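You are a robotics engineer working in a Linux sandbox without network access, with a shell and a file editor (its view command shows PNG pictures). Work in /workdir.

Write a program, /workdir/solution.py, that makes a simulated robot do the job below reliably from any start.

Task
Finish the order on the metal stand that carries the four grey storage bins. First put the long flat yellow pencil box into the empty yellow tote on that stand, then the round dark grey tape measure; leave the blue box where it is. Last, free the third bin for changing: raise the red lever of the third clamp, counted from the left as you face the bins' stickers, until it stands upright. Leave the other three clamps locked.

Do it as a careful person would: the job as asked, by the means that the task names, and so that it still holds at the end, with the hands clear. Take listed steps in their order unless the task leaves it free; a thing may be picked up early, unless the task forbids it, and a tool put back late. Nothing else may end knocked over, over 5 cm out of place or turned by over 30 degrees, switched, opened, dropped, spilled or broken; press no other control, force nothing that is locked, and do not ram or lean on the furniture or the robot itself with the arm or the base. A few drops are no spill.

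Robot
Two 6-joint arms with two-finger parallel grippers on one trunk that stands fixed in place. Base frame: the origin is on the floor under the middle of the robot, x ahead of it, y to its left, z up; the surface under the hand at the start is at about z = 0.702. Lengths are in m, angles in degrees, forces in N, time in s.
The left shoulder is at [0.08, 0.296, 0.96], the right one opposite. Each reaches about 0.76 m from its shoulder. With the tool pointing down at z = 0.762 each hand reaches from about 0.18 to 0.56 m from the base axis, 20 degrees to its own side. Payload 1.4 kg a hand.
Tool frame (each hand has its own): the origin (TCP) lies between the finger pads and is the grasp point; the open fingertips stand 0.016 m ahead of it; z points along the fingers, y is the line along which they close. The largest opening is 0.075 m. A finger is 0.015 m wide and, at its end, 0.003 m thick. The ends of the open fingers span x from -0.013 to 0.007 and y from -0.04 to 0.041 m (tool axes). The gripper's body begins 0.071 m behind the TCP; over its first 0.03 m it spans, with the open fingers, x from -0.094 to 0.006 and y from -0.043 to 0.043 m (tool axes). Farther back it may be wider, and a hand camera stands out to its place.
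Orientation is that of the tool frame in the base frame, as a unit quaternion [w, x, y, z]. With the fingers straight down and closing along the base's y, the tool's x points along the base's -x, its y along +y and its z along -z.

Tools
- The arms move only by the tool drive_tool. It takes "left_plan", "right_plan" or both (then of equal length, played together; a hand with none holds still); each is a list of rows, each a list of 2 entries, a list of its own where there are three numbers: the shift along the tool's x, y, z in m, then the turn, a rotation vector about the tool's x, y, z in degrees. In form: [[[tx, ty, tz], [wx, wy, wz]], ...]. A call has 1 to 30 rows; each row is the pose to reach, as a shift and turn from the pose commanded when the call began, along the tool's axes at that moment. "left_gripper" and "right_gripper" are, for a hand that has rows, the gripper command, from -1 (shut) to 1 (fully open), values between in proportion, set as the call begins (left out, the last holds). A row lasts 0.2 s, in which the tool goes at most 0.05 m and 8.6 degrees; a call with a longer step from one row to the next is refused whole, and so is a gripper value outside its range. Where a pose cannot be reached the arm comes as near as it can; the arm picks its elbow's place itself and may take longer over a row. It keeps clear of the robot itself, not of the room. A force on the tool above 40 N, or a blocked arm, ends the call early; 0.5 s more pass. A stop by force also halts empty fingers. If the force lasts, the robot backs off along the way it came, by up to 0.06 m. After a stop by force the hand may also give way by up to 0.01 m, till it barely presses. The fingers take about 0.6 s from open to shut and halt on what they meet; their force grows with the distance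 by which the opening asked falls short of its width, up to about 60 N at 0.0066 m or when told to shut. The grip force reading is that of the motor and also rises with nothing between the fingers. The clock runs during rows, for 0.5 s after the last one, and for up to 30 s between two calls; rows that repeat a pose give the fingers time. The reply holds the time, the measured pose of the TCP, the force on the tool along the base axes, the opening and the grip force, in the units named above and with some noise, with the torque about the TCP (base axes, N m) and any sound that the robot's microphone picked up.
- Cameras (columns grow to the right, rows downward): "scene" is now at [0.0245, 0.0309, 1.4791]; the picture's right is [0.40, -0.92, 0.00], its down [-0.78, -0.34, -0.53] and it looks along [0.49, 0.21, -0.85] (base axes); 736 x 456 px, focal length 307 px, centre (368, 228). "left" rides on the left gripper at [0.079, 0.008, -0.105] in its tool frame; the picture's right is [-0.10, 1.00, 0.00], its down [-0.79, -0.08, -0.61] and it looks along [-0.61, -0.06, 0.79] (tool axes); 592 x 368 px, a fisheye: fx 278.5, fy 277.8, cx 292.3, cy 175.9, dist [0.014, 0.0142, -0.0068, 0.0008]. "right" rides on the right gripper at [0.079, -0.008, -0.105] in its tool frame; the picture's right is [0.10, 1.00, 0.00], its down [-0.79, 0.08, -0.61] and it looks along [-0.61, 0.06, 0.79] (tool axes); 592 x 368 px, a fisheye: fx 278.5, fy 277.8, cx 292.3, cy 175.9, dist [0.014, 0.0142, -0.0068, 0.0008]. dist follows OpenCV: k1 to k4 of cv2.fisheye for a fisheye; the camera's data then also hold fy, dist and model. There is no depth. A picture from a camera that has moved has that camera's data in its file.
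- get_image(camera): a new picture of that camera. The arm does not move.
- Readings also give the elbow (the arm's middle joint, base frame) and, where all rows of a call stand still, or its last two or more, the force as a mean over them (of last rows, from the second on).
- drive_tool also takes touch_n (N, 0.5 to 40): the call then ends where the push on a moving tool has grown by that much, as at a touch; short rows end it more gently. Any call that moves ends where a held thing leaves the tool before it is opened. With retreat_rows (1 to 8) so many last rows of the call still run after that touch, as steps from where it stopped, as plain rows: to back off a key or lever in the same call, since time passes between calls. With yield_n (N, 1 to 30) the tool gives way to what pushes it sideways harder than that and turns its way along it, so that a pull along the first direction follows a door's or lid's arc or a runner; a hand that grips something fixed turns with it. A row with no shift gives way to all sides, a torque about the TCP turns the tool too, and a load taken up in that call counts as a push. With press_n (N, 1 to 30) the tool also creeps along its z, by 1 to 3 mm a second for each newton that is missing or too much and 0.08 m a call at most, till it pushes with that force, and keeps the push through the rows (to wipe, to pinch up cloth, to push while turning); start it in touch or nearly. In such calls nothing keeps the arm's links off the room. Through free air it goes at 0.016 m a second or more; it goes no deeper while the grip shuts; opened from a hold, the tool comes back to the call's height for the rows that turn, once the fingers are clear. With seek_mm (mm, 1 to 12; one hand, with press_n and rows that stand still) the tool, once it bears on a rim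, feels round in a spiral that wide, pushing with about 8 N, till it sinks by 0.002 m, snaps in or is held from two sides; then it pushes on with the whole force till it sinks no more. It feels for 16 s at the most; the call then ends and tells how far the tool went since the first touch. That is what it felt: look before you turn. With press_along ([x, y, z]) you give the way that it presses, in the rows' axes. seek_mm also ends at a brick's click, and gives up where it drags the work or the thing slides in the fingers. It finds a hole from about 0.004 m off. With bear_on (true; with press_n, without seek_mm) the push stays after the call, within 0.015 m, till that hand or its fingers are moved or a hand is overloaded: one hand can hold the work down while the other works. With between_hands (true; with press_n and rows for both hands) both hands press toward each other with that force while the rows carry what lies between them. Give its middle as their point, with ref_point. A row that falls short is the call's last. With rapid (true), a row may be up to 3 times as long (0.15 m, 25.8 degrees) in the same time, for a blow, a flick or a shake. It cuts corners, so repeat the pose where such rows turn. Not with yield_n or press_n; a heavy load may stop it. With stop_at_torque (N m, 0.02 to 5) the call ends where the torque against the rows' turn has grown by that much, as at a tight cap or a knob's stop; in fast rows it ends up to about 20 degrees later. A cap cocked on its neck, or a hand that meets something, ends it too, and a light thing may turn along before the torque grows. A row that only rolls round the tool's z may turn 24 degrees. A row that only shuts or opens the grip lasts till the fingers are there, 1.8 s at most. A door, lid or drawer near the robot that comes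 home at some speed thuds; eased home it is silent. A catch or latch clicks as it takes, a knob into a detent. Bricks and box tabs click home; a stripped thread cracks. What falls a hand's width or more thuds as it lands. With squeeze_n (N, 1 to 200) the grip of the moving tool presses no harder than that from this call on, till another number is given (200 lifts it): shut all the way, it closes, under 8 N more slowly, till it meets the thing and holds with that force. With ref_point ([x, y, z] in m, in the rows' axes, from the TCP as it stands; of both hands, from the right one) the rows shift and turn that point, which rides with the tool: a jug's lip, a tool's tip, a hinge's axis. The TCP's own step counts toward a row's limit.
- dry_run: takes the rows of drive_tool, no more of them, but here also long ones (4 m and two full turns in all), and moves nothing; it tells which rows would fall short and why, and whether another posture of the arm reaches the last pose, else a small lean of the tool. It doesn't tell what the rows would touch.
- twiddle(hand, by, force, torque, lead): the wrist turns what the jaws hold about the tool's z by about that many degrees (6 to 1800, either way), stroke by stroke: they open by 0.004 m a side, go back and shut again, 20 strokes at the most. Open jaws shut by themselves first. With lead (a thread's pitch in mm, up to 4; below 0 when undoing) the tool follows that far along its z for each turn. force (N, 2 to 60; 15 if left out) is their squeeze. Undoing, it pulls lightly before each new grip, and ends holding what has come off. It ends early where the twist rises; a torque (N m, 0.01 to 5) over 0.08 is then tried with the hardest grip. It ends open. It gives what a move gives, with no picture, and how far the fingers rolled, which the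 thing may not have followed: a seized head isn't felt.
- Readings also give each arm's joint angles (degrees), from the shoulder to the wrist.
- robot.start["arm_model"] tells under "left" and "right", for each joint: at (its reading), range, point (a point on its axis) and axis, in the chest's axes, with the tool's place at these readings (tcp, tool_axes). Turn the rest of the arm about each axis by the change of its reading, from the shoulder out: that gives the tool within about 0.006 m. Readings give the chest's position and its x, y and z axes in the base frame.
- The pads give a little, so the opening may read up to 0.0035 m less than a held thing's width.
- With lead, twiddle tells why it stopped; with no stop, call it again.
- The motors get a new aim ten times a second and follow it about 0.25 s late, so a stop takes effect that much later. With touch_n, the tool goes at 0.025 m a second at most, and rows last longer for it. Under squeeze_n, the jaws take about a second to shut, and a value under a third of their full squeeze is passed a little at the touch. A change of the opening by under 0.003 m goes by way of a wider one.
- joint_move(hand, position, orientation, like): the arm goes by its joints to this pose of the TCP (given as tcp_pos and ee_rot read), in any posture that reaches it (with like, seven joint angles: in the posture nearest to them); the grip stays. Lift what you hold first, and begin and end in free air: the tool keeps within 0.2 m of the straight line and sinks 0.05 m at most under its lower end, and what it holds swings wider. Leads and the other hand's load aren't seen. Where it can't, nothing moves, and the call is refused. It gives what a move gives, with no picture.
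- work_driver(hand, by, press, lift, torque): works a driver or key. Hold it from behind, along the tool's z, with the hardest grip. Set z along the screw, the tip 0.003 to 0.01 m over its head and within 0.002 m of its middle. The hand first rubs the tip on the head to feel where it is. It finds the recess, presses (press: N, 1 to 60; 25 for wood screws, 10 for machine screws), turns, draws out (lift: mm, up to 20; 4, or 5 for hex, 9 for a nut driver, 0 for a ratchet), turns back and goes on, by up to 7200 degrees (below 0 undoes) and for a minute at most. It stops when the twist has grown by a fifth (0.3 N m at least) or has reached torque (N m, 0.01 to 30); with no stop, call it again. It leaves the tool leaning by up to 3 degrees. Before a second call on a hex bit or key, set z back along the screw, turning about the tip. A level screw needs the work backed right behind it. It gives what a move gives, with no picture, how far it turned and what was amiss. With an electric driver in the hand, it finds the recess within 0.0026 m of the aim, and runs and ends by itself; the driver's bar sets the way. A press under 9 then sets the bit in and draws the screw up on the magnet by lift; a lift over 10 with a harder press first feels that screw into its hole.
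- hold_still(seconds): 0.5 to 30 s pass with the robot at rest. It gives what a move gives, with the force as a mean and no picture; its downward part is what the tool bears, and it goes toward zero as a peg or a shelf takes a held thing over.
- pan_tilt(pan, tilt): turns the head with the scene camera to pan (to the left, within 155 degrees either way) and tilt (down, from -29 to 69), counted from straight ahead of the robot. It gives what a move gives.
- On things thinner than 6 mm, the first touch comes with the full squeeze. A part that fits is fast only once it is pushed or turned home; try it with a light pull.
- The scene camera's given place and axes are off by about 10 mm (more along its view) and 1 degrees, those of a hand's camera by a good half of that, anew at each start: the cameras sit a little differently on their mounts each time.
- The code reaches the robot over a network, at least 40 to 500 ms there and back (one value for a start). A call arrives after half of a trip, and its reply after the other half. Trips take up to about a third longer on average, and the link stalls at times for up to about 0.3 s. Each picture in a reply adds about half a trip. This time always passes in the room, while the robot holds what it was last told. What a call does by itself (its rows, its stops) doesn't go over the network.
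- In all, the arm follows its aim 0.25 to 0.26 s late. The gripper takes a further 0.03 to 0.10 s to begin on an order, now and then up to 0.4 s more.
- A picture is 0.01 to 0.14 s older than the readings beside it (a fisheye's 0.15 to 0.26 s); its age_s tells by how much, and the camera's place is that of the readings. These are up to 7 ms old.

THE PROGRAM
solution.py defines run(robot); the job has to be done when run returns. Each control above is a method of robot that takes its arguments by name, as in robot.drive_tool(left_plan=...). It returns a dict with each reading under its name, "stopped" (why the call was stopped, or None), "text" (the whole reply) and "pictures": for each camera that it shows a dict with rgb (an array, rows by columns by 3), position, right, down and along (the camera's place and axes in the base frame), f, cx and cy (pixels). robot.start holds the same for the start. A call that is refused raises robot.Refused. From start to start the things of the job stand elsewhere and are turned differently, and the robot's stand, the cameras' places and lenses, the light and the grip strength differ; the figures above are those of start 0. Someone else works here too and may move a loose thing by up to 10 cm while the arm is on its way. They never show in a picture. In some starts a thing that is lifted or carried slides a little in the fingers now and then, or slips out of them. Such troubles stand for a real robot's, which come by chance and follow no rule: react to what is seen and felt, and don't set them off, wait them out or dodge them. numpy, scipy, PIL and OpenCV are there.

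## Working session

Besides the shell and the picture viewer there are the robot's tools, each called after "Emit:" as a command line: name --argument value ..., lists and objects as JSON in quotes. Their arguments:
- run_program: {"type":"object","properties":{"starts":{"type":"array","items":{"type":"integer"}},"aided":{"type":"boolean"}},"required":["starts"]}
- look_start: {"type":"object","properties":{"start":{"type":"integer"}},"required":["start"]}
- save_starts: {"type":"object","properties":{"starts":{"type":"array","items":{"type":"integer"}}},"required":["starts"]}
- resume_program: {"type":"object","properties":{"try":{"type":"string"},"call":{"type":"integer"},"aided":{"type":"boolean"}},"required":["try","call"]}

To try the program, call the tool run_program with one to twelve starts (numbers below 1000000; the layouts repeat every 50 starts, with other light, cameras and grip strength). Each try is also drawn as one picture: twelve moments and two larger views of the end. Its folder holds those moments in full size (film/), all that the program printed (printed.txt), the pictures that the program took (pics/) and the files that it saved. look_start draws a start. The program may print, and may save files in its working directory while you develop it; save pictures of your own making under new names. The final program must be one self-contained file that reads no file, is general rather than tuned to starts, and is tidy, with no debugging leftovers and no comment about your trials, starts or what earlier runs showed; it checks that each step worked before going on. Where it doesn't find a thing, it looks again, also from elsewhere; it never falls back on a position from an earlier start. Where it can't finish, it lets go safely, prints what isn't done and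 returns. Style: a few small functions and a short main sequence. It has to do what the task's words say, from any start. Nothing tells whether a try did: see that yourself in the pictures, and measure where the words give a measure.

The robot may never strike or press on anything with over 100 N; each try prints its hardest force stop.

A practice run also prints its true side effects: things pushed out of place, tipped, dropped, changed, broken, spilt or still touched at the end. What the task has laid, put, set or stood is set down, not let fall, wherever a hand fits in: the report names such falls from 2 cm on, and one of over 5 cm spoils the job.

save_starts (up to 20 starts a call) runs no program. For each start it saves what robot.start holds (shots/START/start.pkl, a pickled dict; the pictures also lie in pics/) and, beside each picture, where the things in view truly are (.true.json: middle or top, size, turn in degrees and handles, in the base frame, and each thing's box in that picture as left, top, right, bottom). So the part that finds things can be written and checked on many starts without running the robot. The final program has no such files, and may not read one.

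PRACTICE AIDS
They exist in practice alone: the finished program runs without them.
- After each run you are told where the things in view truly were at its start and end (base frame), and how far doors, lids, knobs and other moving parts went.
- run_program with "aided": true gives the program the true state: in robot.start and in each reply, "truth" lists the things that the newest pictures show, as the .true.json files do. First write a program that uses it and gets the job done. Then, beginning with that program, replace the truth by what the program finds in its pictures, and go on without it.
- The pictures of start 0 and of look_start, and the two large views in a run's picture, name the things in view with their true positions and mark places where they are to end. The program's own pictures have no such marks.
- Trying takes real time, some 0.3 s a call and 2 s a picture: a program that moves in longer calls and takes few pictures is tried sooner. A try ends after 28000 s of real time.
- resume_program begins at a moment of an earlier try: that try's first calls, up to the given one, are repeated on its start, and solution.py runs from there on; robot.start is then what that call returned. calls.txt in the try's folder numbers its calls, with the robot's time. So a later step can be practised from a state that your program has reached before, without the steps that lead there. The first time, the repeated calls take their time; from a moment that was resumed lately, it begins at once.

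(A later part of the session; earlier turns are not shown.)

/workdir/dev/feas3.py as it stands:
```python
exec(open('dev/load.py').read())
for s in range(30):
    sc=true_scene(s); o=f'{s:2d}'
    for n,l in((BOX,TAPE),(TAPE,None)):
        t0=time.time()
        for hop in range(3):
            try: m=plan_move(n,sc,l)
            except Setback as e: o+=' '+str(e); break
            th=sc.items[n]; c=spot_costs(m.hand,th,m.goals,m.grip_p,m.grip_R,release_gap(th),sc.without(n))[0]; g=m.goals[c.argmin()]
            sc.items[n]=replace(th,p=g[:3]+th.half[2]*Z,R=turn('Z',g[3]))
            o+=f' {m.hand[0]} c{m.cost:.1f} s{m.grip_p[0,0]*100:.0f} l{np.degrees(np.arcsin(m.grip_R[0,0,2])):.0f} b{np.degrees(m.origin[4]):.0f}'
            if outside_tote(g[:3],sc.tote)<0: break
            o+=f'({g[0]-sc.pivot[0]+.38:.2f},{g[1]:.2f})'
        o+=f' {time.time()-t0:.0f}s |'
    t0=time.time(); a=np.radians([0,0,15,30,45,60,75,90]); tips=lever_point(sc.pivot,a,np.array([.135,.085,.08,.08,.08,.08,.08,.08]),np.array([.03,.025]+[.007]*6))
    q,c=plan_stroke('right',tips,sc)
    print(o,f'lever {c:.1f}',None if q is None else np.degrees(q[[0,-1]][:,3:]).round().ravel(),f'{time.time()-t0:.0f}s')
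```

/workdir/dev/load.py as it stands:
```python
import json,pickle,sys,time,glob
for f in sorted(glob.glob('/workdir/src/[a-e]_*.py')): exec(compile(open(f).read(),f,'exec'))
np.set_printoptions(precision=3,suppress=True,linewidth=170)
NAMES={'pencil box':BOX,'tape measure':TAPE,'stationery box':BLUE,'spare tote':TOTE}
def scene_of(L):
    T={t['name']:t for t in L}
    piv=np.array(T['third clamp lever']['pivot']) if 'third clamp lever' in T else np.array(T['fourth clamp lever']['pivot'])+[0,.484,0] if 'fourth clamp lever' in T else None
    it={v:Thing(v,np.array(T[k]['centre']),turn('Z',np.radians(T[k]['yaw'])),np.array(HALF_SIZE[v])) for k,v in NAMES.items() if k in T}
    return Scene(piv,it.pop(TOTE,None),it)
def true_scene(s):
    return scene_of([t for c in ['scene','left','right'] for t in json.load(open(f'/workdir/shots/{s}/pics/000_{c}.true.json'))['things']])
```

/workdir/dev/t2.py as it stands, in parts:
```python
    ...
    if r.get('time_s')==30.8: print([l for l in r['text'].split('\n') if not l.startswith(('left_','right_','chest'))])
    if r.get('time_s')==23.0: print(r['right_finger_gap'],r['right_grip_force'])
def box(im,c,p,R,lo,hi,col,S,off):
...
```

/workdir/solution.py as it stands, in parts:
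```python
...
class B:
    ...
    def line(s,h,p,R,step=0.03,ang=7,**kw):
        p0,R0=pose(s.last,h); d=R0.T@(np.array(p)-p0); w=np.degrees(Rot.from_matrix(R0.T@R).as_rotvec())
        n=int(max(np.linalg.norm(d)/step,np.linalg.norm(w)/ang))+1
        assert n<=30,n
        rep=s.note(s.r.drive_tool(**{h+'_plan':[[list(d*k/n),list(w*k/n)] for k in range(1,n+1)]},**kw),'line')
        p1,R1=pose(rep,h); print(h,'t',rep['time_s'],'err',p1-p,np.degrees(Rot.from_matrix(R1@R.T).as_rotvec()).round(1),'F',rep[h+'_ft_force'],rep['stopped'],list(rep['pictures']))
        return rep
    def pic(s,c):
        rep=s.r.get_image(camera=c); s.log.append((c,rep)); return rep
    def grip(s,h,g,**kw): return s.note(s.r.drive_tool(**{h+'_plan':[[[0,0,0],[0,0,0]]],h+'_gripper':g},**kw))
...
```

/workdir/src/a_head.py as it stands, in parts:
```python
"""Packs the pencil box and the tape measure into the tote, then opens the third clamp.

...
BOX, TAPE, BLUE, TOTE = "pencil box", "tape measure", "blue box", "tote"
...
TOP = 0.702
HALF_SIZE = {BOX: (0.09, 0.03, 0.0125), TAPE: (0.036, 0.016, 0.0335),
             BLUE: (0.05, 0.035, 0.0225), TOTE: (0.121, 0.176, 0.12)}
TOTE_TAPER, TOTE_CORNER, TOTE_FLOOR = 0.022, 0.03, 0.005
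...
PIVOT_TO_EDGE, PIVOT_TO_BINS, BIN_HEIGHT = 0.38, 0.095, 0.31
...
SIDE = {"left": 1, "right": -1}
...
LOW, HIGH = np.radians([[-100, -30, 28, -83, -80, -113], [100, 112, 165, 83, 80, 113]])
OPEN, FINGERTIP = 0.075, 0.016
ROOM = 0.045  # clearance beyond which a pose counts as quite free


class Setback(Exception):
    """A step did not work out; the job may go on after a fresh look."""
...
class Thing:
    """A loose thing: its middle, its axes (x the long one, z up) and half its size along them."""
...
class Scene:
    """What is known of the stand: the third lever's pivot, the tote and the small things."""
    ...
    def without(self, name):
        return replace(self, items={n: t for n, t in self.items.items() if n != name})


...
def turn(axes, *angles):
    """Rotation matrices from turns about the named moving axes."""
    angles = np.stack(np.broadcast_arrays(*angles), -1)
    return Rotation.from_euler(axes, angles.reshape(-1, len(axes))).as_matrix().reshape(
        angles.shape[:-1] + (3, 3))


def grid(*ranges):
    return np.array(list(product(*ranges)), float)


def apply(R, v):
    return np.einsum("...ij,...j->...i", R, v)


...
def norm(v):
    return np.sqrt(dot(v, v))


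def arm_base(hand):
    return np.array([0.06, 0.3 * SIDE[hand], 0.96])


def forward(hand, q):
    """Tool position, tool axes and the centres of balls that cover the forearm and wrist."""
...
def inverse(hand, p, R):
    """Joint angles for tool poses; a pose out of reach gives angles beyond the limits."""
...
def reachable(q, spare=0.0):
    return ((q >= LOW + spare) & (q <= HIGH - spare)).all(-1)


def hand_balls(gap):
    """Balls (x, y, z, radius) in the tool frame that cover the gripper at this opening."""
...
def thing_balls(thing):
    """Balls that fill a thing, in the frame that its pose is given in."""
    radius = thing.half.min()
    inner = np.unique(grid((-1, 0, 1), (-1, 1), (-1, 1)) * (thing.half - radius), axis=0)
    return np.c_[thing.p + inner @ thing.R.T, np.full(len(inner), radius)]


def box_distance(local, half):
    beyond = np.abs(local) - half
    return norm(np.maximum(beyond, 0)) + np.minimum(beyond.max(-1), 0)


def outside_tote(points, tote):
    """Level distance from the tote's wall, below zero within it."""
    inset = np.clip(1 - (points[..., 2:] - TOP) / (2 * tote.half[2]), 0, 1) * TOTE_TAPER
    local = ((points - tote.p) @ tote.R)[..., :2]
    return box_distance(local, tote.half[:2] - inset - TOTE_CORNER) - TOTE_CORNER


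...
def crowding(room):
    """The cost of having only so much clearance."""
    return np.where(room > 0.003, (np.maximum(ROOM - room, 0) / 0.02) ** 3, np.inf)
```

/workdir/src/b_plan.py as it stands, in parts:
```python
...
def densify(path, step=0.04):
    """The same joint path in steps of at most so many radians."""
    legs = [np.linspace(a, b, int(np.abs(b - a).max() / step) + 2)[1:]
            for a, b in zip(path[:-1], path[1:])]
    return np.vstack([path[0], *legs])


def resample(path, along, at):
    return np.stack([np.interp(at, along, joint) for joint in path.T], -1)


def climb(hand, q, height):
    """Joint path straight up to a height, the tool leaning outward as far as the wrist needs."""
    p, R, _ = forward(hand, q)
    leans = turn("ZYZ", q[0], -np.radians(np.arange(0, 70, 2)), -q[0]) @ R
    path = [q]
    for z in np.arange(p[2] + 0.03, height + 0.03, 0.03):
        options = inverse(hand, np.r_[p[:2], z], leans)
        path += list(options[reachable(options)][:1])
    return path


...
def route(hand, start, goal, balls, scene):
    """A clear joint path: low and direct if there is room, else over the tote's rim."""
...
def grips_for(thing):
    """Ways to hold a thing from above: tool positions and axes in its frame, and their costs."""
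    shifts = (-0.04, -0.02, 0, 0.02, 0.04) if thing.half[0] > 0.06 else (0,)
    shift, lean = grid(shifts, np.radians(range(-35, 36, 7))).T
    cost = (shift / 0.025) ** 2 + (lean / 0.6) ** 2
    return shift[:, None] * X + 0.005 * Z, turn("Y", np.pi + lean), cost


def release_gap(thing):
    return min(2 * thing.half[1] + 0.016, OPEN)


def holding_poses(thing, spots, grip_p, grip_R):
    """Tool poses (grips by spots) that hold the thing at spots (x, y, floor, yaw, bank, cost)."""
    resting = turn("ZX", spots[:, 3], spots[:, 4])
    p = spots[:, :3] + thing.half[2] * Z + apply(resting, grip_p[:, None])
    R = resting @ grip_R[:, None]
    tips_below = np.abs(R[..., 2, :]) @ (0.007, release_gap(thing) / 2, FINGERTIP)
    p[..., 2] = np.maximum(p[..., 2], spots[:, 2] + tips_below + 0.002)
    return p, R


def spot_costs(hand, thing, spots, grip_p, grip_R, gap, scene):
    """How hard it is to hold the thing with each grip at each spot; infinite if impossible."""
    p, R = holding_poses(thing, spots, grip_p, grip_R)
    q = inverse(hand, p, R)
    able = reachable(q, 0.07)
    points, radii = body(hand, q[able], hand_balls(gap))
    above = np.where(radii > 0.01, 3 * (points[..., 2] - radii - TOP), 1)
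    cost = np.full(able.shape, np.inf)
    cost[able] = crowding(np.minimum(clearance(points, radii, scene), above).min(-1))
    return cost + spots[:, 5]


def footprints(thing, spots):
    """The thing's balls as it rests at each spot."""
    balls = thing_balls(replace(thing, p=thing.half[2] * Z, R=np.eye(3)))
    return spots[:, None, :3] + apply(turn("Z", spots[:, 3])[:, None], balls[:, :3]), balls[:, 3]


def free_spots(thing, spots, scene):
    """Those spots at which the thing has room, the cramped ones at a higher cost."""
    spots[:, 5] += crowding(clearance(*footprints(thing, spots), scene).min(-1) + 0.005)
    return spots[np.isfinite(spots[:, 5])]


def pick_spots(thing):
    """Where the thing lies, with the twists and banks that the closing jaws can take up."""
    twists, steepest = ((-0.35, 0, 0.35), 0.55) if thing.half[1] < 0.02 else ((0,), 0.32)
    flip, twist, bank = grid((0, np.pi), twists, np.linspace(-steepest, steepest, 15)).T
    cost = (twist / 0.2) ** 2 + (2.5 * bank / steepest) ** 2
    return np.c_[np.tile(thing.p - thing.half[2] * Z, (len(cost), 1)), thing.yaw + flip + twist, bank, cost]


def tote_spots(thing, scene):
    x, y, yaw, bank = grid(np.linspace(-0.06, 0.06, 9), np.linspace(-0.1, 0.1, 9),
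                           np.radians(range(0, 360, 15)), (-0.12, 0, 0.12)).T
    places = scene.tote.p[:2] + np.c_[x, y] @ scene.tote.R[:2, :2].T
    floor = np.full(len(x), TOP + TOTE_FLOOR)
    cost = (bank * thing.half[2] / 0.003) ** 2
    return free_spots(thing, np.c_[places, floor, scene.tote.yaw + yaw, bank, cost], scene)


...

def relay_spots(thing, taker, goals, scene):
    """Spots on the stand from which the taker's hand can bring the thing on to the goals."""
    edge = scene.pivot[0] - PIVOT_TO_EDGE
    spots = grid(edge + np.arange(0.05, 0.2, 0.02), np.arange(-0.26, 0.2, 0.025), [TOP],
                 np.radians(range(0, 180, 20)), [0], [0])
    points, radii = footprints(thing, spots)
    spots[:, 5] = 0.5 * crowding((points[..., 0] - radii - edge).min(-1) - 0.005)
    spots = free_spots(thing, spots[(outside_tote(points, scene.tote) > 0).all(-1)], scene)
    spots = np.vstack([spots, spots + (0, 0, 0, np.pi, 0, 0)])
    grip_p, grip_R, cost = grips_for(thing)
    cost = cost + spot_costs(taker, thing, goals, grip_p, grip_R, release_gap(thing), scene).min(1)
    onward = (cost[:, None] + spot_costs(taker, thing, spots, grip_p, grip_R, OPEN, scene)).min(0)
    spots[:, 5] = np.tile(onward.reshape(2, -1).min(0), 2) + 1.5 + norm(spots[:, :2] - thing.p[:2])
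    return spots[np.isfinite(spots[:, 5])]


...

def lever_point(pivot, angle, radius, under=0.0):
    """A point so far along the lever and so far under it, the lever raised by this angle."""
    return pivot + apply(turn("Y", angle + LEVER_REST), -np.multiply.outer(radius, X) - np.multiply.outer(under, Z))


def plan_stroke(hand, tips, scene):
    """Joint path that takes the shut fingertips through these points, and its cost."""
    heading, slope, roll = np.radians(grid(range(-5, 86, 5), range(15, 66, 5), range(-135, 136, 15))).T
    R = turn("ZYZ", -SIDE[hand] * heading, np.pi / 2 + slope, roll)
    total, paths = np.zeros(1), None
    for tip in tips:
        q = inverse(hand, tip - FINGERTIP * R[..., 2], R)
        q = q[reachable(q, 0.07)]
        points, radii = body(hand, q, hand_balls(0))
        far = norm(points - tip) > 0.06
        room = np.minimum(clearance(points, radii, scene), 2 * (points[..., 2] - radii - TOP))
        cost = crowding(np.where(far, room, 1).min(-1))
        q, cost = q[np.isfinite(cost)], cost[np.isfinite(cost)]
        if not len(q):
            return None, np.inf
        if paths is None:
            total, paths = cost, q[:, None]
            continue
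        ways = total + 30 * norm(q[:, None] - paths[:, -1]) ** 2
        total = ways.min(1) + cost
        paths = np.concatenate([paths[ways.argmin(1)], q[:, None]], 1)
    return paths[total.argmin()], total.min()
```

```bash
cd /workdir; python3 - <<'E'
s=open('src/b_plan.py').read()
a=s.index('def tote_spots'); b=s.index('def relay_spots')
s=s[:a]+'''def varied(thing, spots):
    """The spots also half a turn round, and with the thing banked a little."""
    flip, bank = grid((0, np.pi), (-0.12, 0, 0.12)).T
    change = np.c_[np.zeros((len(flip), 3)), flip, bank, (bank * thing.half[2] / 0.0025) ** 2]
    return (spots + change[:, None]).reshape(-1, 6)


def tote_spots(thing, scene):
    x, y, yaw = grid(np.linspace(-0.06, 0.06, 9), np.linspace(-0.1, 0.1, 9),
                     np.radians(range(0, 180, 15))).T
    places = scene.tote.p[:2] + np.c_[x, y] @ scene.tote.R[:2, :2].T
    floor = np.full(len(x), TOP + TOTE_FLOOR)
    return free_spots(thing, np.c_[places, floor, scene.tote.yaw + yaw, 0 * x, 0 * x], scene)


def leave_room(thing, spots, later, scene):
    """Adds to each spot in the tote the cost of setting a later thing down beside it."""
    others = tote_spots(later, scene)
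    grip_p, grip_R, grip_cost = grips_for(later)
    cost = [spot_costs(hand, later, varied(later, others), grip_p, grip_R, release_gap(later), scene)
            + grip_cost[:, None] for hand in SIDE]
    cost = np.reshape(cost, (-1, len(others))).min(0)
    others, cost = others[cost < 10], cost[cost < 10]
    points, radii = footprints(replace(later, half=later.half + 0.012 * Y), others)
    for spot in spots:
        local = ((points - spot[:3]) @ turn("Z", spot[3]))[..., :2]
        room = (box_distance(local, thing.half[:2]) - radii).min(-1)
        spot[5] += (cost + crowding(2 * room)).min(initial=12)
    return spots


def stand_spots(thing, across, scene):
    """Free spots on the front of the stand's top, at these places across it."""
    edge = scene.pivot[0] - PIVOT_TO_EDGE
    spots = grid(edge + np.arange(0.05, 0.2, 0.02), across, [TOP], np.radians(range(0, 180, 20)), [0], [0])
    points, radii = footprints(thing, spots)
    spots[:, 5] = (norm(spots[:, :2] - thing.p[:2])
                   + 0.5 * crowding((points[..., 0] - radii - edge).min(-1) - 0.005))
    return free_spots(thing, spots[(outside_tote(points, scene.tote) > 0).all(-1)], scene)


def relay_spots(thing, taker, goals, scene):
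    """Spots on the stand from which the taker's hand can bring the thing on to the goals."""
    spots = stand_spots(thing, np.arange(-0.26, 0.2, 0.025), scene)
    grip_p, grip_R, cost = grips_for(thing)
    cost = cost + spot_costs(taker, thing, goals, grip_p, grip_R, release_gap(thing), scene).min(1)
    onward = cost[:, None] + spot_costs(taker, thing, varied(thing, spots), grip_p, grip_R, OPEN, scene)
    spots[:, 5] = onward.reshape(-1, len(spots)).min(0) + EXTRA_CARRY
    return varied(thing, spots[np.isfinite(spots[:, 5])])


@dataclass
class Move:
    """One carry: the hand, its grip, where it picks the thing up and where it may set it down."""
    name: str
    hand: str
    grip_p: np.ndarray
    grip_R: np.ndarray
    origin: np.ndarray
    goals: np.ndarray
    cost: float


def easiest_carry(hand, thing, goals, scene):
    grip_p, grip_R, grip_cost = grips_for(thing)
    origins = pick_spots(thing)
    pick = spot_costs(hand, thing, origins, grip_p, grip_R, OPEN, scene)
    place = spot_costs(hand, thing, goals, grip_p, grip_R, release_gap(thing), scene)
    total = grip_cost + pick.min(1) + place.min(1, initial=np.inf)
    g = total.argmin()
    return Move(thing.name, hand, grip_p[[g]], grip_R[[g]], origins[pick[g].argmin()],
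                goals[np.argsort(place[g])], total[g])


def toward_tote(name, scene, later):
    """The easiest carry of a thing into the tote, or else to within the other hand's reach."""
    thing, rest = scene.items[name], scene.without(name)
    goals = tote_spots(thing, rest)
    if later:
        goals = leave_room(thing, goals, resting(later, 0, 0, 0), rest)
    goals = varied(thing, goals)
    moves = [easiest_carry(hand, thing, spots, rest)
             for hand, other in (("left", "right"), ("right", "left"))
             for spots in (goals, relay_spots(thing, other, goals, rest))]
    return min(moves, key=lambda move: move.cost)


def plan_move(name, scene, later):
    """The next carry for the named thing; where the later one is in its way, that goes aside."""
    move = toward_tote(name, scene, later)
    if later in scene.items and move.cost > 3 * EXTRA_CARRY:
        freed = toward_tote(name, scene.without(later), later)
        if freed.cost + 1.5 * EXTRA_CARRY < move.cost:
            thing, rest = scene.items[later], scene.without(later)
            spots = stand_spots(thing, scene.pivot[1] - np.arange(0, 0.55, 0.025), rest)
            for busy in (freed.origin, freed.goals[0]):
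                spots = spots[norm(spots[:, :2] - busy[:2]) > 0.17]
            aside = easiest_carry("right", thing, varied(thing, spots), rest)
            if aside.cost + freed.cost + EXTRA_CARRY < move.cost:
                return aside
    if not np.isfinite(move.cost):
        raise Setback(f"neither hand can bring the {name} to the tote")
    return move


'''+s[s.index('def lever_point'):]
s=s.replace('''    resting = turn("ZX", spots[:, 3], spots[:, 4])
    p = spots[:, :3] + thing.half[2] * Z + apply(resting, grip_p[:, None])
    R = resting @ grip_R[:, None]''','''    axes = turn("ZX", spots[:, 3], spots[:, 4])
    p = spots[:, :3] + thing.half[2] * Z + apply(axes, grip_p[:, None])
    R = axes @ grip_R[:, None]''')
open('src/b_plan.py','w').write(s)
s=open('src/a_head.py').read()
s=s.replace('''quite free
''','''quite free
EXTRA_CARRY = 3.0  # cost of one more pick and set-down, as against that of tight clearances
''')
s=s.replace('''def arm_base''','''def resting(name, x, y, yaw):
    half = np.array(HALF_SIZE[name])
    return Thing(name, np.array([x, y, TOP + half[2]]), turn("Z", yaw), half)


def arm_base''')
open('src/a_head.py','w').write(s)
s=open('dev/feas3.py').read()
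s=s.replace("th=sc.items[n]; c=spot_costs(m.hand,th,m.goals,m.grip_p,m.grip_R,release_gap(th),sc.without(n))[0]; g=m.goals[c.argmin()]","th=sc.items[m.name]; g=m.goals[0]").replace("sc.items[n]=","sc.items[m.name]=").replace("{m.hand[0]}","{m.hand[0]}{m.name[0].upper()}").replace("for s in range(30)","for s in map(int,sys.argv[1:])")
open('dev/feas3.py','w').write(s)
E
python3 dev/feas3.py 0 1 2 9 10 12 16 21 26 27
cat > src/d_arm.py <<'E'
# ---------------------------------------------------------------- motion

class Arm:
    """One arm: its readings, the pose last commanded (aim), and its moves."""

    def __init__(self, robot, hand):
        self.robot, self.hand = robot, hand
        self.load = None  # the held thing, in the tool frame
        self.note(robot.start)
        self.aim = self.q

    def note(self, reply):
        self.p = np.array(reply[f"{self.hand}_tcp_pos"])
        self.R = Rotation.from_quat(np.roll(reply[f"{self.hand}_ee_rot"], -1)).as_matrix()
        self.q = inverse(self.hand, self.p, self.R)
        self.gap = reply[f"{self.hand}_finger_gap"]

    def call(self, rows, **options):
        reply = self.robot.drive_tool(**{f"{self.hand}_plan": rows}, **options)
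        self.note(reply)
        if reply["stopped"] or "out of reach" in reply["text"]:
            self.aim = self.q
            raise Setback(reply["stopped"] or f"the {self.hand} arm fell short")

    def drive(self, path, pace=0.035):
        """Follows a joint path with a soft start and end, at up to pace metres a row."""
        path = densify(np.vstack([self.aim, path]))
        p, R, _ = forward(self.hand, path)
        swept = Rotation.from_matrix(np.swapaxes(R[:-1], 1, 2) @ R[1:]).magnitude()
        along = np.r_[0, np.cumsum(np.maximum(norm(np.diff(p, axis=0)) / pace, swept / 0.13) + 1e-6)]
        count = int(along[-1]) + 3 if along[-1] > 1 else 1
        speed = np.minimum(np.minimum(np.arange(count) + 1, np.arange(count, 0, -1)), 3)
        stops = resample(path, along, np.cumsum(speed) / speed.sum() * along[-1])
        for part in np.array_split(stops, (count + 29) // 30):
            (p0, R0, _), (p, R, _) = forward(self.hand, self.aim), forward(self.hand, part)
            turns = Rotation.from_matrix(R0.T @ R).as_rotvec(degrees=True)
            self.aim = part[-1]
            self.call(np.stack([(p - p0) @ R0, turns], 1).tolist())

    def travel(self, goal, scene):
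        balls = hand_balls(self.gap)
        if self.load:
            balls = np.vstack([balls, thing_balls(self.load)])
        self.drive(route(self.hand, self.aim, goal, balls, scene))

    def settle(self, goal, within=0.0015):
        """Moves to the goal and makes up for the lag of the soft joints."""
        target = forward(self.hand, goal)[0]
        for _ in range(4):
            if norm(self.p - target) < within and np.abs(goal - self.q)[4:].max() < 0.02:
                break
            self.drive(np.clip(goal + np.clip(self.aim - self.q, -0.03, 0.03), LOW - 0.05, HIGH + 0.05), 0.015)

    def shift(self, by, pace=0.015):
        p, R, _ = forward(self.hand, self.aim)
        path = inverse(self.hand, p + np.linspace(0.25, 1, 4)[:, None] * by, R)
        self.drive(np.clip(path, LOW - 0.05, HIGH + 0.05), pace)

    def rise(self, by):
        self.drive(climb(self.hand, self.aim, self.p[2] + by), 0.02)

    def jaws(self, gap):
        self.call([[[0, 0, 0], [0, 0, 0]]], squeeze_n=SQUEEZE, **{f"{self.hand}_gripper": 2 * gap / OPEN - 1})

    def lag(self):
        """How far the tool stands above its aim."""
        return self.p[2] - forward(self.hand, self.aim)[0][2]

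    def park(self, scene):
        goal = np.radians([70 * SIDE[self.hand], 5, 95, 65, 0, 0])
        if np.abs(self.aim - goal).max() > 0.1:
            self.travel(goal, scene)


E
python3 - <<'E'
s=open('/workdir/src/a_head.py').read()
s=s.replace("OPEN, FINGERTIP = 0.075, 0.016\n","OPEN, FINGERTIP = 0.075, 0.016\nSQUEEZE = 40  # N\n")
open('/workdir/src/a_head.py','w').write(s)
s=open('/workdir/src/b_plan.py').read()
s=s.replace("for z in np.arange(p[2] + 0.03, height + 0.03, 0.03):","for z in np.arange(height, p[2] + 0.003, -0.02)[::-1]:")
open('/workdir/src/b_plan.py','w').write(s)
E
cat > dev/aided_job.py <<'E'
import pickle
np.set_printoptions(precision=3,suppress=True,linewidth=170)
NAMES={'pencil box':BOX,'tape measure':TAPE,'stationery box':BLUE,'spare tote':TOTE}
class Spy:
    def __init__(s,r): s.r=r; s.start=r.start; s.Refused=r.Refused; s.T={}; s.log=[]; s.last=r.start; s.tag=''; s.see(r.start)
    def see(s,rep):
        for t in rep.get('truth',[]): s.T[t['name']]=t
    def __getattr__(s,n):
        def f(**k):
            rep=getattr(s.r,n)(**k); s.see(rep)
            if 'time_s' in rep: s.last=rep
            ex=[l for l in rep['text'].split('\n') if not l.startswith(('left_','right_','chest','head','time_s','taken')) and 'joints allow' not in l]
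            if ex: print('   !',rep.get('time_s'),ex)
            if n=='get_image': s.log.append(dict(tag=s.tag,cam=k['camera'],pic=rep['pictures'][k['camera']],T=dict(s.T),last={a:b for a,b in s.last.items() if a not in('pictures','truth')}))
            return rep
        return f
    def scene(s):
        T=s.T; piv=np.array(T['third clamp lever']['pivot']) if 'third clamp lever' in T else np.array(T['fourth clamp lever']['pivot'])+[0,.484,0]
        it={v:resting(v,*T[k]['centre'][:2],np.radians(T[k]['yaw'])) for k,v in NAMES.items() if k in T}
        return Scene(piv,it.pop(TOTE),it)
    def snap(s,cam,tag): s.tag=tag; s.get_image(camera=cam); return s.scene()
def carry(robot,arm,move,scene):
    thing=scene.items[move.name]; h=arm.hand
    p,R=holding_poses(thing,move.origin[None],move.grip_p,move.grip_R); p,R=p[0,0],R[0,0]; q=inverse(h,p,R)
    arm.travel(climb(h,q,p[2]+.10)[-1],scene); arm.jaws(OPEN); robot.snap(h,'hover '+move.name)
    arm.settle(climb(h,q,TOP+2*thing.half[2]+.035)[-1]); s2=robot.snap(h,'near '+move.name)
    if norm(s2.items[move.name].p-thing.p)>.004: print('moved!'); return
    arm.settle(q,.003); robot.snap(h,'at '+move.name); arm.jaws(0); print('gap',arm.gap,'err',arm.p-p,robot.last[h+'_grip_force'],robot.last['time_s'])
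    if arm.gap<.02: arm.jaws(OPEN); arm.rise(.08); return
    arm.load=replace(thing,p=-move.grip_R[0].T@move.grip_p[0],R=move.grip_R[0].T)
    arm.rise(.06); scene=robot.snap(h,'held '+move.name).without(move.name); t=robot.T[move.name]; print('held',t['centre'],t['yaw'],t['tilt'],arm.gap)
    p,R=holding_poses(thing,move.goals[:1],move.grip_p,move.grip_R); p,R=p[0,0],R[0,0]; q=inverse(h,p,R)
    if outside_tote(p,scene.tote)<0:
        arm.travel(climb(h,q,TOP+.34)[-1],scene); robot.snap(h,'over '+move.name); robot.snap('scene','over '+move.name)
    arm.travel(climb(h,q,p[2]+.05)[-1],scene); arm.settle(climb(h,q,p[2]+.02)[-1],.003); l0=arm.lag()
    for k in range(8):
        arm.shift(-.007*Z); print('  down',round(arm.p[2]-p[2],4),round(arm.lag()-l0,4))
        if arm.lag()-l0>.010: break
    arm.shift(.005*Z); arm.load=None; arm.jaws(release_gap(thing)); arm.rise(.08); robot.snap(h,'laid '+move.name)
    t=robot.T[move.name]; print('laid',t['centre'],t['yaw'],t['tilt'],'want',move.goals[0])
def lever(robot,arm,scene):
    a=np.radians([0,0,15,30,45,60,75,90]); tips=lever_point(scene.pivot,a,np.array([.135,.085,.08,.08,.08,.08,.08,.08]),np.array([.03,.025]+[.007]*6))
    path,c=plan_stroke('right',tips,scene); arm.jaws(0)
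    arm.travel(climb('right',path[0],TOP+.12)[-1],scene); robot.snap('right','lever far'); arm.settle(path[0]); robot.snap('right','lever near')
    for q in path[1:]:
        arm.drive(q,.012); robot.snap('right','lever stroke'); print('lever',robot.T['third clamp lever']['now'],'lag',arm.p-forward('right',q)[0],robot.last['right_ft_force'])
    arm.shift(np.array([-.05,-.02,.01])); robot.snap('right','lever up'); print('lever',robot.T['third clamp lever']['now'])
def run(real):
    robot=Spy(real); arms={h:Arm(robot,h) for h in SIDE}
    try:
        robot.pan_tilt(pan=5,tilt=52); scene=robot.snap('scene','first')
        for a in arms.values(): a.rise(.12); a.park(scene)
        for name,later in((BOX,TAPE),(TAPE,None)):
            for k in range(6):
                scene=robot.snap('scene','parked')
                if outside_tote(scene.items[name].p,scene.tote)<0: break
                m=plan_move(name,scene,later); arm=arms[m.hand]; print('MOVE',m.name,m.hand,round(m.cost,1),m.grip_p,np.degrees(np.arcsin(m.grip_R[0,0,2])).round(),np.degrees(m.origin[4]).round())
                try: carry(robot,arm,m,scene)
                except Setback as e: print('SETBACK',e); arm.load=None; robot.snap(m.hand,'setback'); arm.jaws(OPEN); arm.rise(.06)
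                arm.park(robot.scene())
        lever(robot,arms['right'],scene); arms['right'].park(scene); robot.snap('scene','end')
    finally: pickle.dump(robot.log,open('log.pkl','wb'))
E
cat src/a_head.py src/b_plan.py src/d_arm.py dev/aided_job.py > solution.py
```

```text
 0 rT c0.2 s0 l0 b0(0.09,-0.27) rP c6.3 s0 l35 b3(0.11,-0.09) lP c2.0 s0 l21 b0 10s | rT c4.4 s0 l7 b0(0.07,-0.11) lT c1.0 s0 l-21 b0 1s | lever 4.7 [22. 26. 77. -4. 15. 96.] 1s
 1 rP c5.5 s0 l14 b0(0.15,-0.01) lP c1.8 s0 l7 b0 5s | lT c3.9 s0 l7 b0 1s | lever 3.9 [ 24.  21.  92.   4.  20. 105.] 1s
 2 rT c0.4 s0 l14 b0(0.07,-0.35) rP c7.1 s0 l21 b0(0.09,-0.16) lP c3.4 s0 l35 b0 8s | rT c5.4 s0 l28 b0(0.07,-0.11) lT c1.3 s0 l-28 b0 1s | lever 5.1 [  2.  36.  52. -15.  23.  66.] 0s
 9 rP c7.2 s-2 l7 b0 3s | lT c0.1 s0 l0 b0 1s | lever 3.2 [18. 31. 77.  3. 26. 96.] 2s
10 rP c10.5 s-2 l14 b0 4s | lT c0.8 s0 l28 b-5 1s | lever 4.1 [ -7.  50.  46. -16.  34.  61.] 0s
12 rP c11.5 s2 l14 b0(0.15,-0.09) lP c7.0 s0 l28 b-8 7s | rT c5.1 s0 l7 b0(0.09,-0.11) lT c2.1 s0 l-28 b0 1s | lever 4.9 [21. 23. 82. -1. 11. 98.] 0s
16 rP c14.9 s0 l0 b16(0.11,-0.09) lP c7.2 s2 l28 b0 5s | rT c6.7 s0 l0 b0(0.09,-0.19) lT c3.6 s0 l35 b0 1s | lever 7.9 [  5.  39.  25. -16.  13.  41.] 0s
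21 rT c0.2 s0 l-7 b0(0.07,-0.27) rP c8.5 s0 l21 b0(0.13,-0.11) lP c4.9 s0 l28 b0 6s | rT c6.4 s0 l0 b0(0.07,-0.11) lT c3.0 s0 l-21 b0 1s | lever 4.7 [21. 23. 82. -1. 11. 98.] 1s
26 rP c9.9 s-2 l14 b0(0.07,-0.01) lP c3.1 s2 l21 b0 5s | rT c5.0 s0 l14 b0(0.09,-0.11) lT c1.6 s0 l-28 b0 1s | lever 5.0 [  2.  36.  52. -15.  23.  66.] 1s
27 rT c0.6 s0 l7 b5(0.07,-0.40) rP c6.6 s0 l14 b0(0.13,-0.14) lP c3.3 s0 l35 b0 11s | rT c4.6 s0 l0 b0(0.09,-0.11) lT c1.3 s0 l-28 b0 1s | lever 4.7 [21. 23. 82. -1. 11. 98.] 0s
```

Emit:
run_program --starts '[1]' --aided true

```text
start 1: the program ran to its end; ended at 230 s after 125 calls; force stops 0; side effects: none; picture: runs/006_start1/film.png
truly, at the start (base frame, m): pencil box middle [0.551, -0.14, 0.714], turned -160.0 degrees; spare tote middle [0.543, 0.207, 0.822], turned 100.0 degrees; tape measure middle [0.396, -0.074, 0.735], turned 113.0 degrees; third clamp lever middle [0.64, -0.022, 0.743], turned to -0.0 degrees (shut 0.0, open 100.0); stationery box middle [0.511, -0.32, 0.724], turned -90.0 degrees; fourth clamp lever middle [0.64, -0.506, 0.743], turned to -0.0 degrees (shut 0.0, open 100.0)
truly, at the end (base frame, m): pencil box middle [0.562, 0.227, 0.718], turned 175.0 degrees; spare tote middle [0.543, 0.207, 0.822], turned 100.0 degrees; tape measure middle [0.532, 0.163, 0.739], turned -154.0 degrees; third clamp lever middle [0.723, -0.022, 0.787], turned to 99.4 degrees (shut 0.0, open 100.0)
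truly, parts that move: third clamp lever turns from 0 (shut) to 100 (open) degrees: -0 at the start, -0 to 99.4 on the way, 99.4 at the end; fourth clamp lever turns from 0 (shut) to 100 (open) degrees: -0 at the start, -0 to -0 on the way, -0 at the end; third clamp plunger slides from -1 (shut) to 24 (open) mm: 0.4 at the start, 0.3 to 21.9 on the way, 21.9 at the end; third clamp tip slides from 0 (shut) to 5 (open) mm: 2 at the start, -0 to 2.1 on the way, -0 at the end; fourth clamp plunger slides from -1 (shut) to 24 (open) mm: 0.4 at the start, 0.4 to 0.4 on the way, 0.4 at the end; fourth clamp tip slides from 0 (shut) to 5 (open) mm: 2 at the start, 2 to 2 on the way, 2 at the end; second clamp lever turns from 0 (shut) to 100 (open) degrees: -0 at the start, -0 to -0 on the way, -0 at the end
MOVE pencil box right 5.5 [[0.    0.    0.005]] 14.0 0.0
gap 0.0585 err [-0.002  0.001 -0.002] 34.1 38.4
held [0.544, -0.145, 0.759] -159.0 2 0.0584
  down 0.0143 0.0016
  down 0.0062 0.0005
  down 0.0004 0.0017
  down -0.0019 0.0064
  down -0.0024 0.0129
laid [0.472, -0.016, 0.714] 161.0 0 want [ 0.47  -0.01   0.702  5.934  0.12   5.294]
MOVE pencil box left 1.8 [[0.    0.    0.005]] 14.0 0.0
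gap 0.0583 err [ 0.002 -0.002  0.001] 35.8 91.2
held [0.462, -0.006, 0.758] 161.0 3 0.0586
  down 0.0092 -0.0021
  down 0.0038 -0.0005
  down -0.0031 -0.0004
  down -0.0038 0.0059
  down -0.004 0.0127
laid [0.562, 0.227, 0.718] 175.0 0 want [0.565 0.226 0.707 6.196 0.12  1.414]
MOVE tape measure left 3.9 [[0.    0.    0.005]] 7.0 0.0
gap 0.032 err [-0.003  0.001 -0.004] 36.7 147.9
held [0.393, -0.068, 0.775] 114.0 3 0.0319
  down 0.0132 0.0011
  down 0.0079 0.0028
  down 0.0003 0.0022
  down -0.0069 0.002
  down -0.0072 0.0087
  down -0.0076 0.0153
laid [0.532, 0.163, 0.739] -154.0 1 want [0.526 0.158 0.707 6.72  0.    0.09 ]
lever -0.0 lag [-0.017  0.001 -0.002] [-10.8, -3.6, 3.4]
lever -0.0 lag [-0.029  0.    -0.034] [4.8, 2.6, -4.8]
lever 0.9 lag [-0.038 -0.002 -0.048] [6.4, 2.7, -6.3]
lever 2.7 lag [-0.052 -0.004 -0.06 ] [-11.5, -3.5, -3.2]
lever 8.3 lag [-0.065 -0.003 -0.059] [-16.1, -5.2, 1.5]
lever 99.4 lag [-0.003  0.004  0.007] [-3.4, -1.7, 2.6]
lever 99.4 lag [-0.001  0.002  0.004] [-9.4, -1.4, 1.0]
lever 99.4
```

```bash
cd /workdir; cat > dev/show.py <<'E'
import sys,pickle,cv2,numpy as np,re
L=[e for r in sys.argv[4:] for e in pickle.load(open(r+'/log.pkl','rb')) if re.search(sys.argv[1],e['tag']+' '+e['cam'])]
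cols=int(sys.argv[2]); sc=float(sys.argv[3]); ims=[]
for e in L:
    im=cv2.resize(e['pic']['rgb'][...,::-1],(int(592*sc),int(368*sc)),interpolation=cv2.INTER_AREA); cv2.putText(im,e['tag']+' '+e['cam'],(3,14),0,0.45,(0,255,0),1); ims.append(im)
while len(ims)%cols: ims.append(ims[0]*0)
cv2.imwrite('dev/z.png',np.vstack([np.hstack(ims[i:i+cols]) for i in range(0,len(ims),cols)]))
E
python3 dev/show.py lever 4 0.75 runs/006_start1; cp dev/z.png dev/m1.png; python3 dev/show.py 'pencil|tape' 5 0.62 runs/006_start1
```

```text
(no output)
```

View /workdir/dev/m1.png

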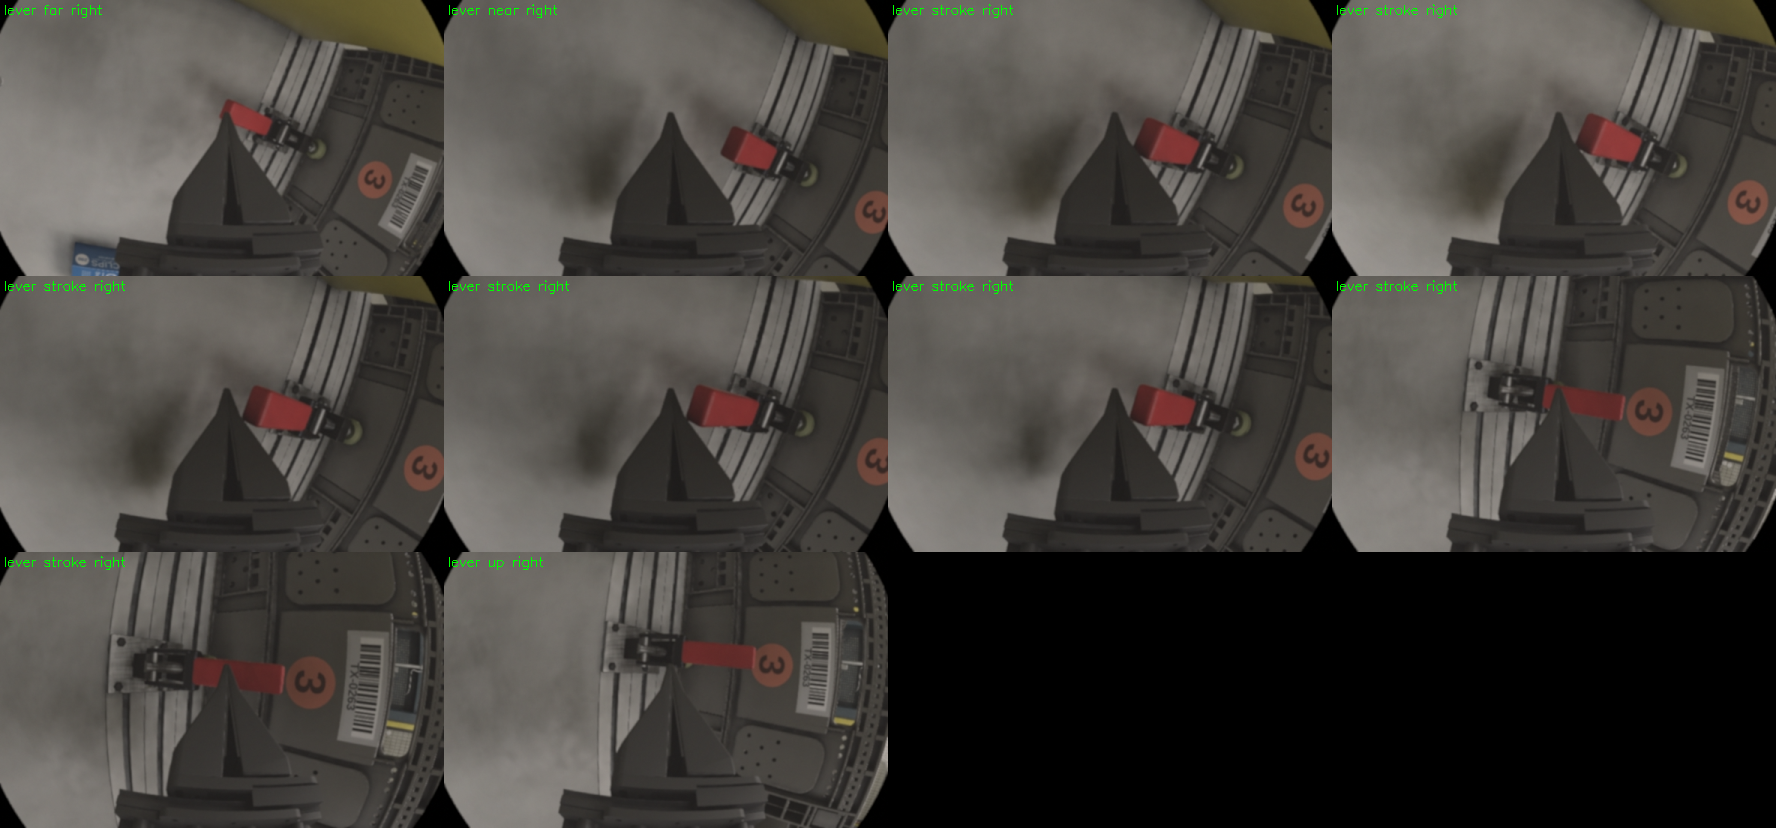

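View /workdir/dev/z.png

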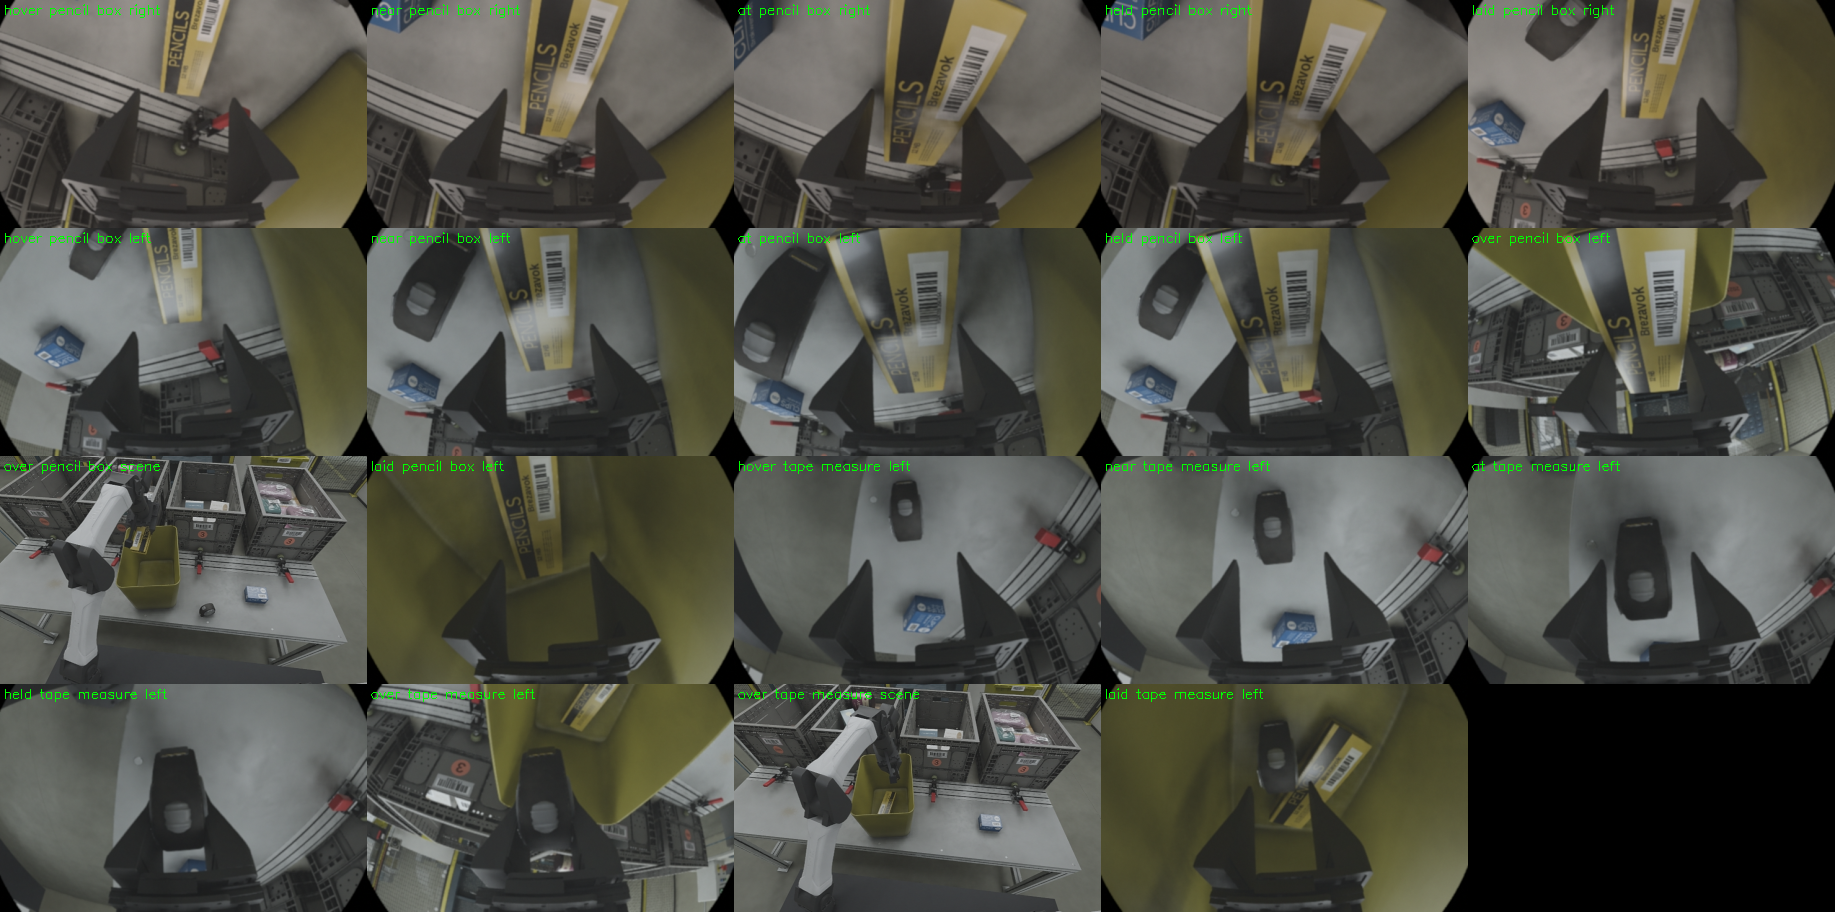

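```bash
cd /workdir; python3 - <<'E'
s=open('src/b_plan.py').read()
s=s.replace("range(15, 66, 5)","range(10, 46, 5)")
s=s.replace('''        q = q[reachable(q, 0.07)]
''','''        able = reachable(q, 0.07)
        q = q[able]
''').replace("cost = crowding(np.where(far, room, 1).min(-1))","cost = crowding(np.where(far, room, 1).min(-1)) + (slope[able] / 0.5) ** 2")
open('src/b_plan.py','w').write(s)
s=open('dev/aided_job.py').read()
s=s.replace("a=np.radians([0,0,15,30,45,60,75,90]); tips=lever_point(scene.pivot,a,np.array([.135,.085,.08,.08,.08,.08,.08,.08]),np.array([.03,.025]+[.007]*6))","a=np.radians([0,0,10,20,30,40,50,62,75,88]); tips=lever_point(scene.pivot,a,np.array([.135,.085,.085,.088,.09,.088,.085,.08,.08,.08]),np.array([.03,.022]+[.009]*8))")
s=s.replace("print('  down',round(arm.p[2]-p[2],4),round(arm.lag()-l0,4))","pass").replace("arm.shift(.005*Z);","print('contact',round(arm.p[2]-p[2],4)); arm.shift(.005*Z);")
s=s.replace("import pickle\n","import pickle,builtins\nOUT=[]\ndef print(*a): OUT.append(' '.join(map(str,a)))\n").replace("finally: pickle","finally: open('out.txt','w').write('\\n'.join(OUT)+'\\n'); pickle")
open('dev/aided_job.py','w').write(s)
E
cat src/a_head.py src/b_plan.py src/d_arm.py dev/aided_job.py > solution.py
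```

```text
(no output)
```

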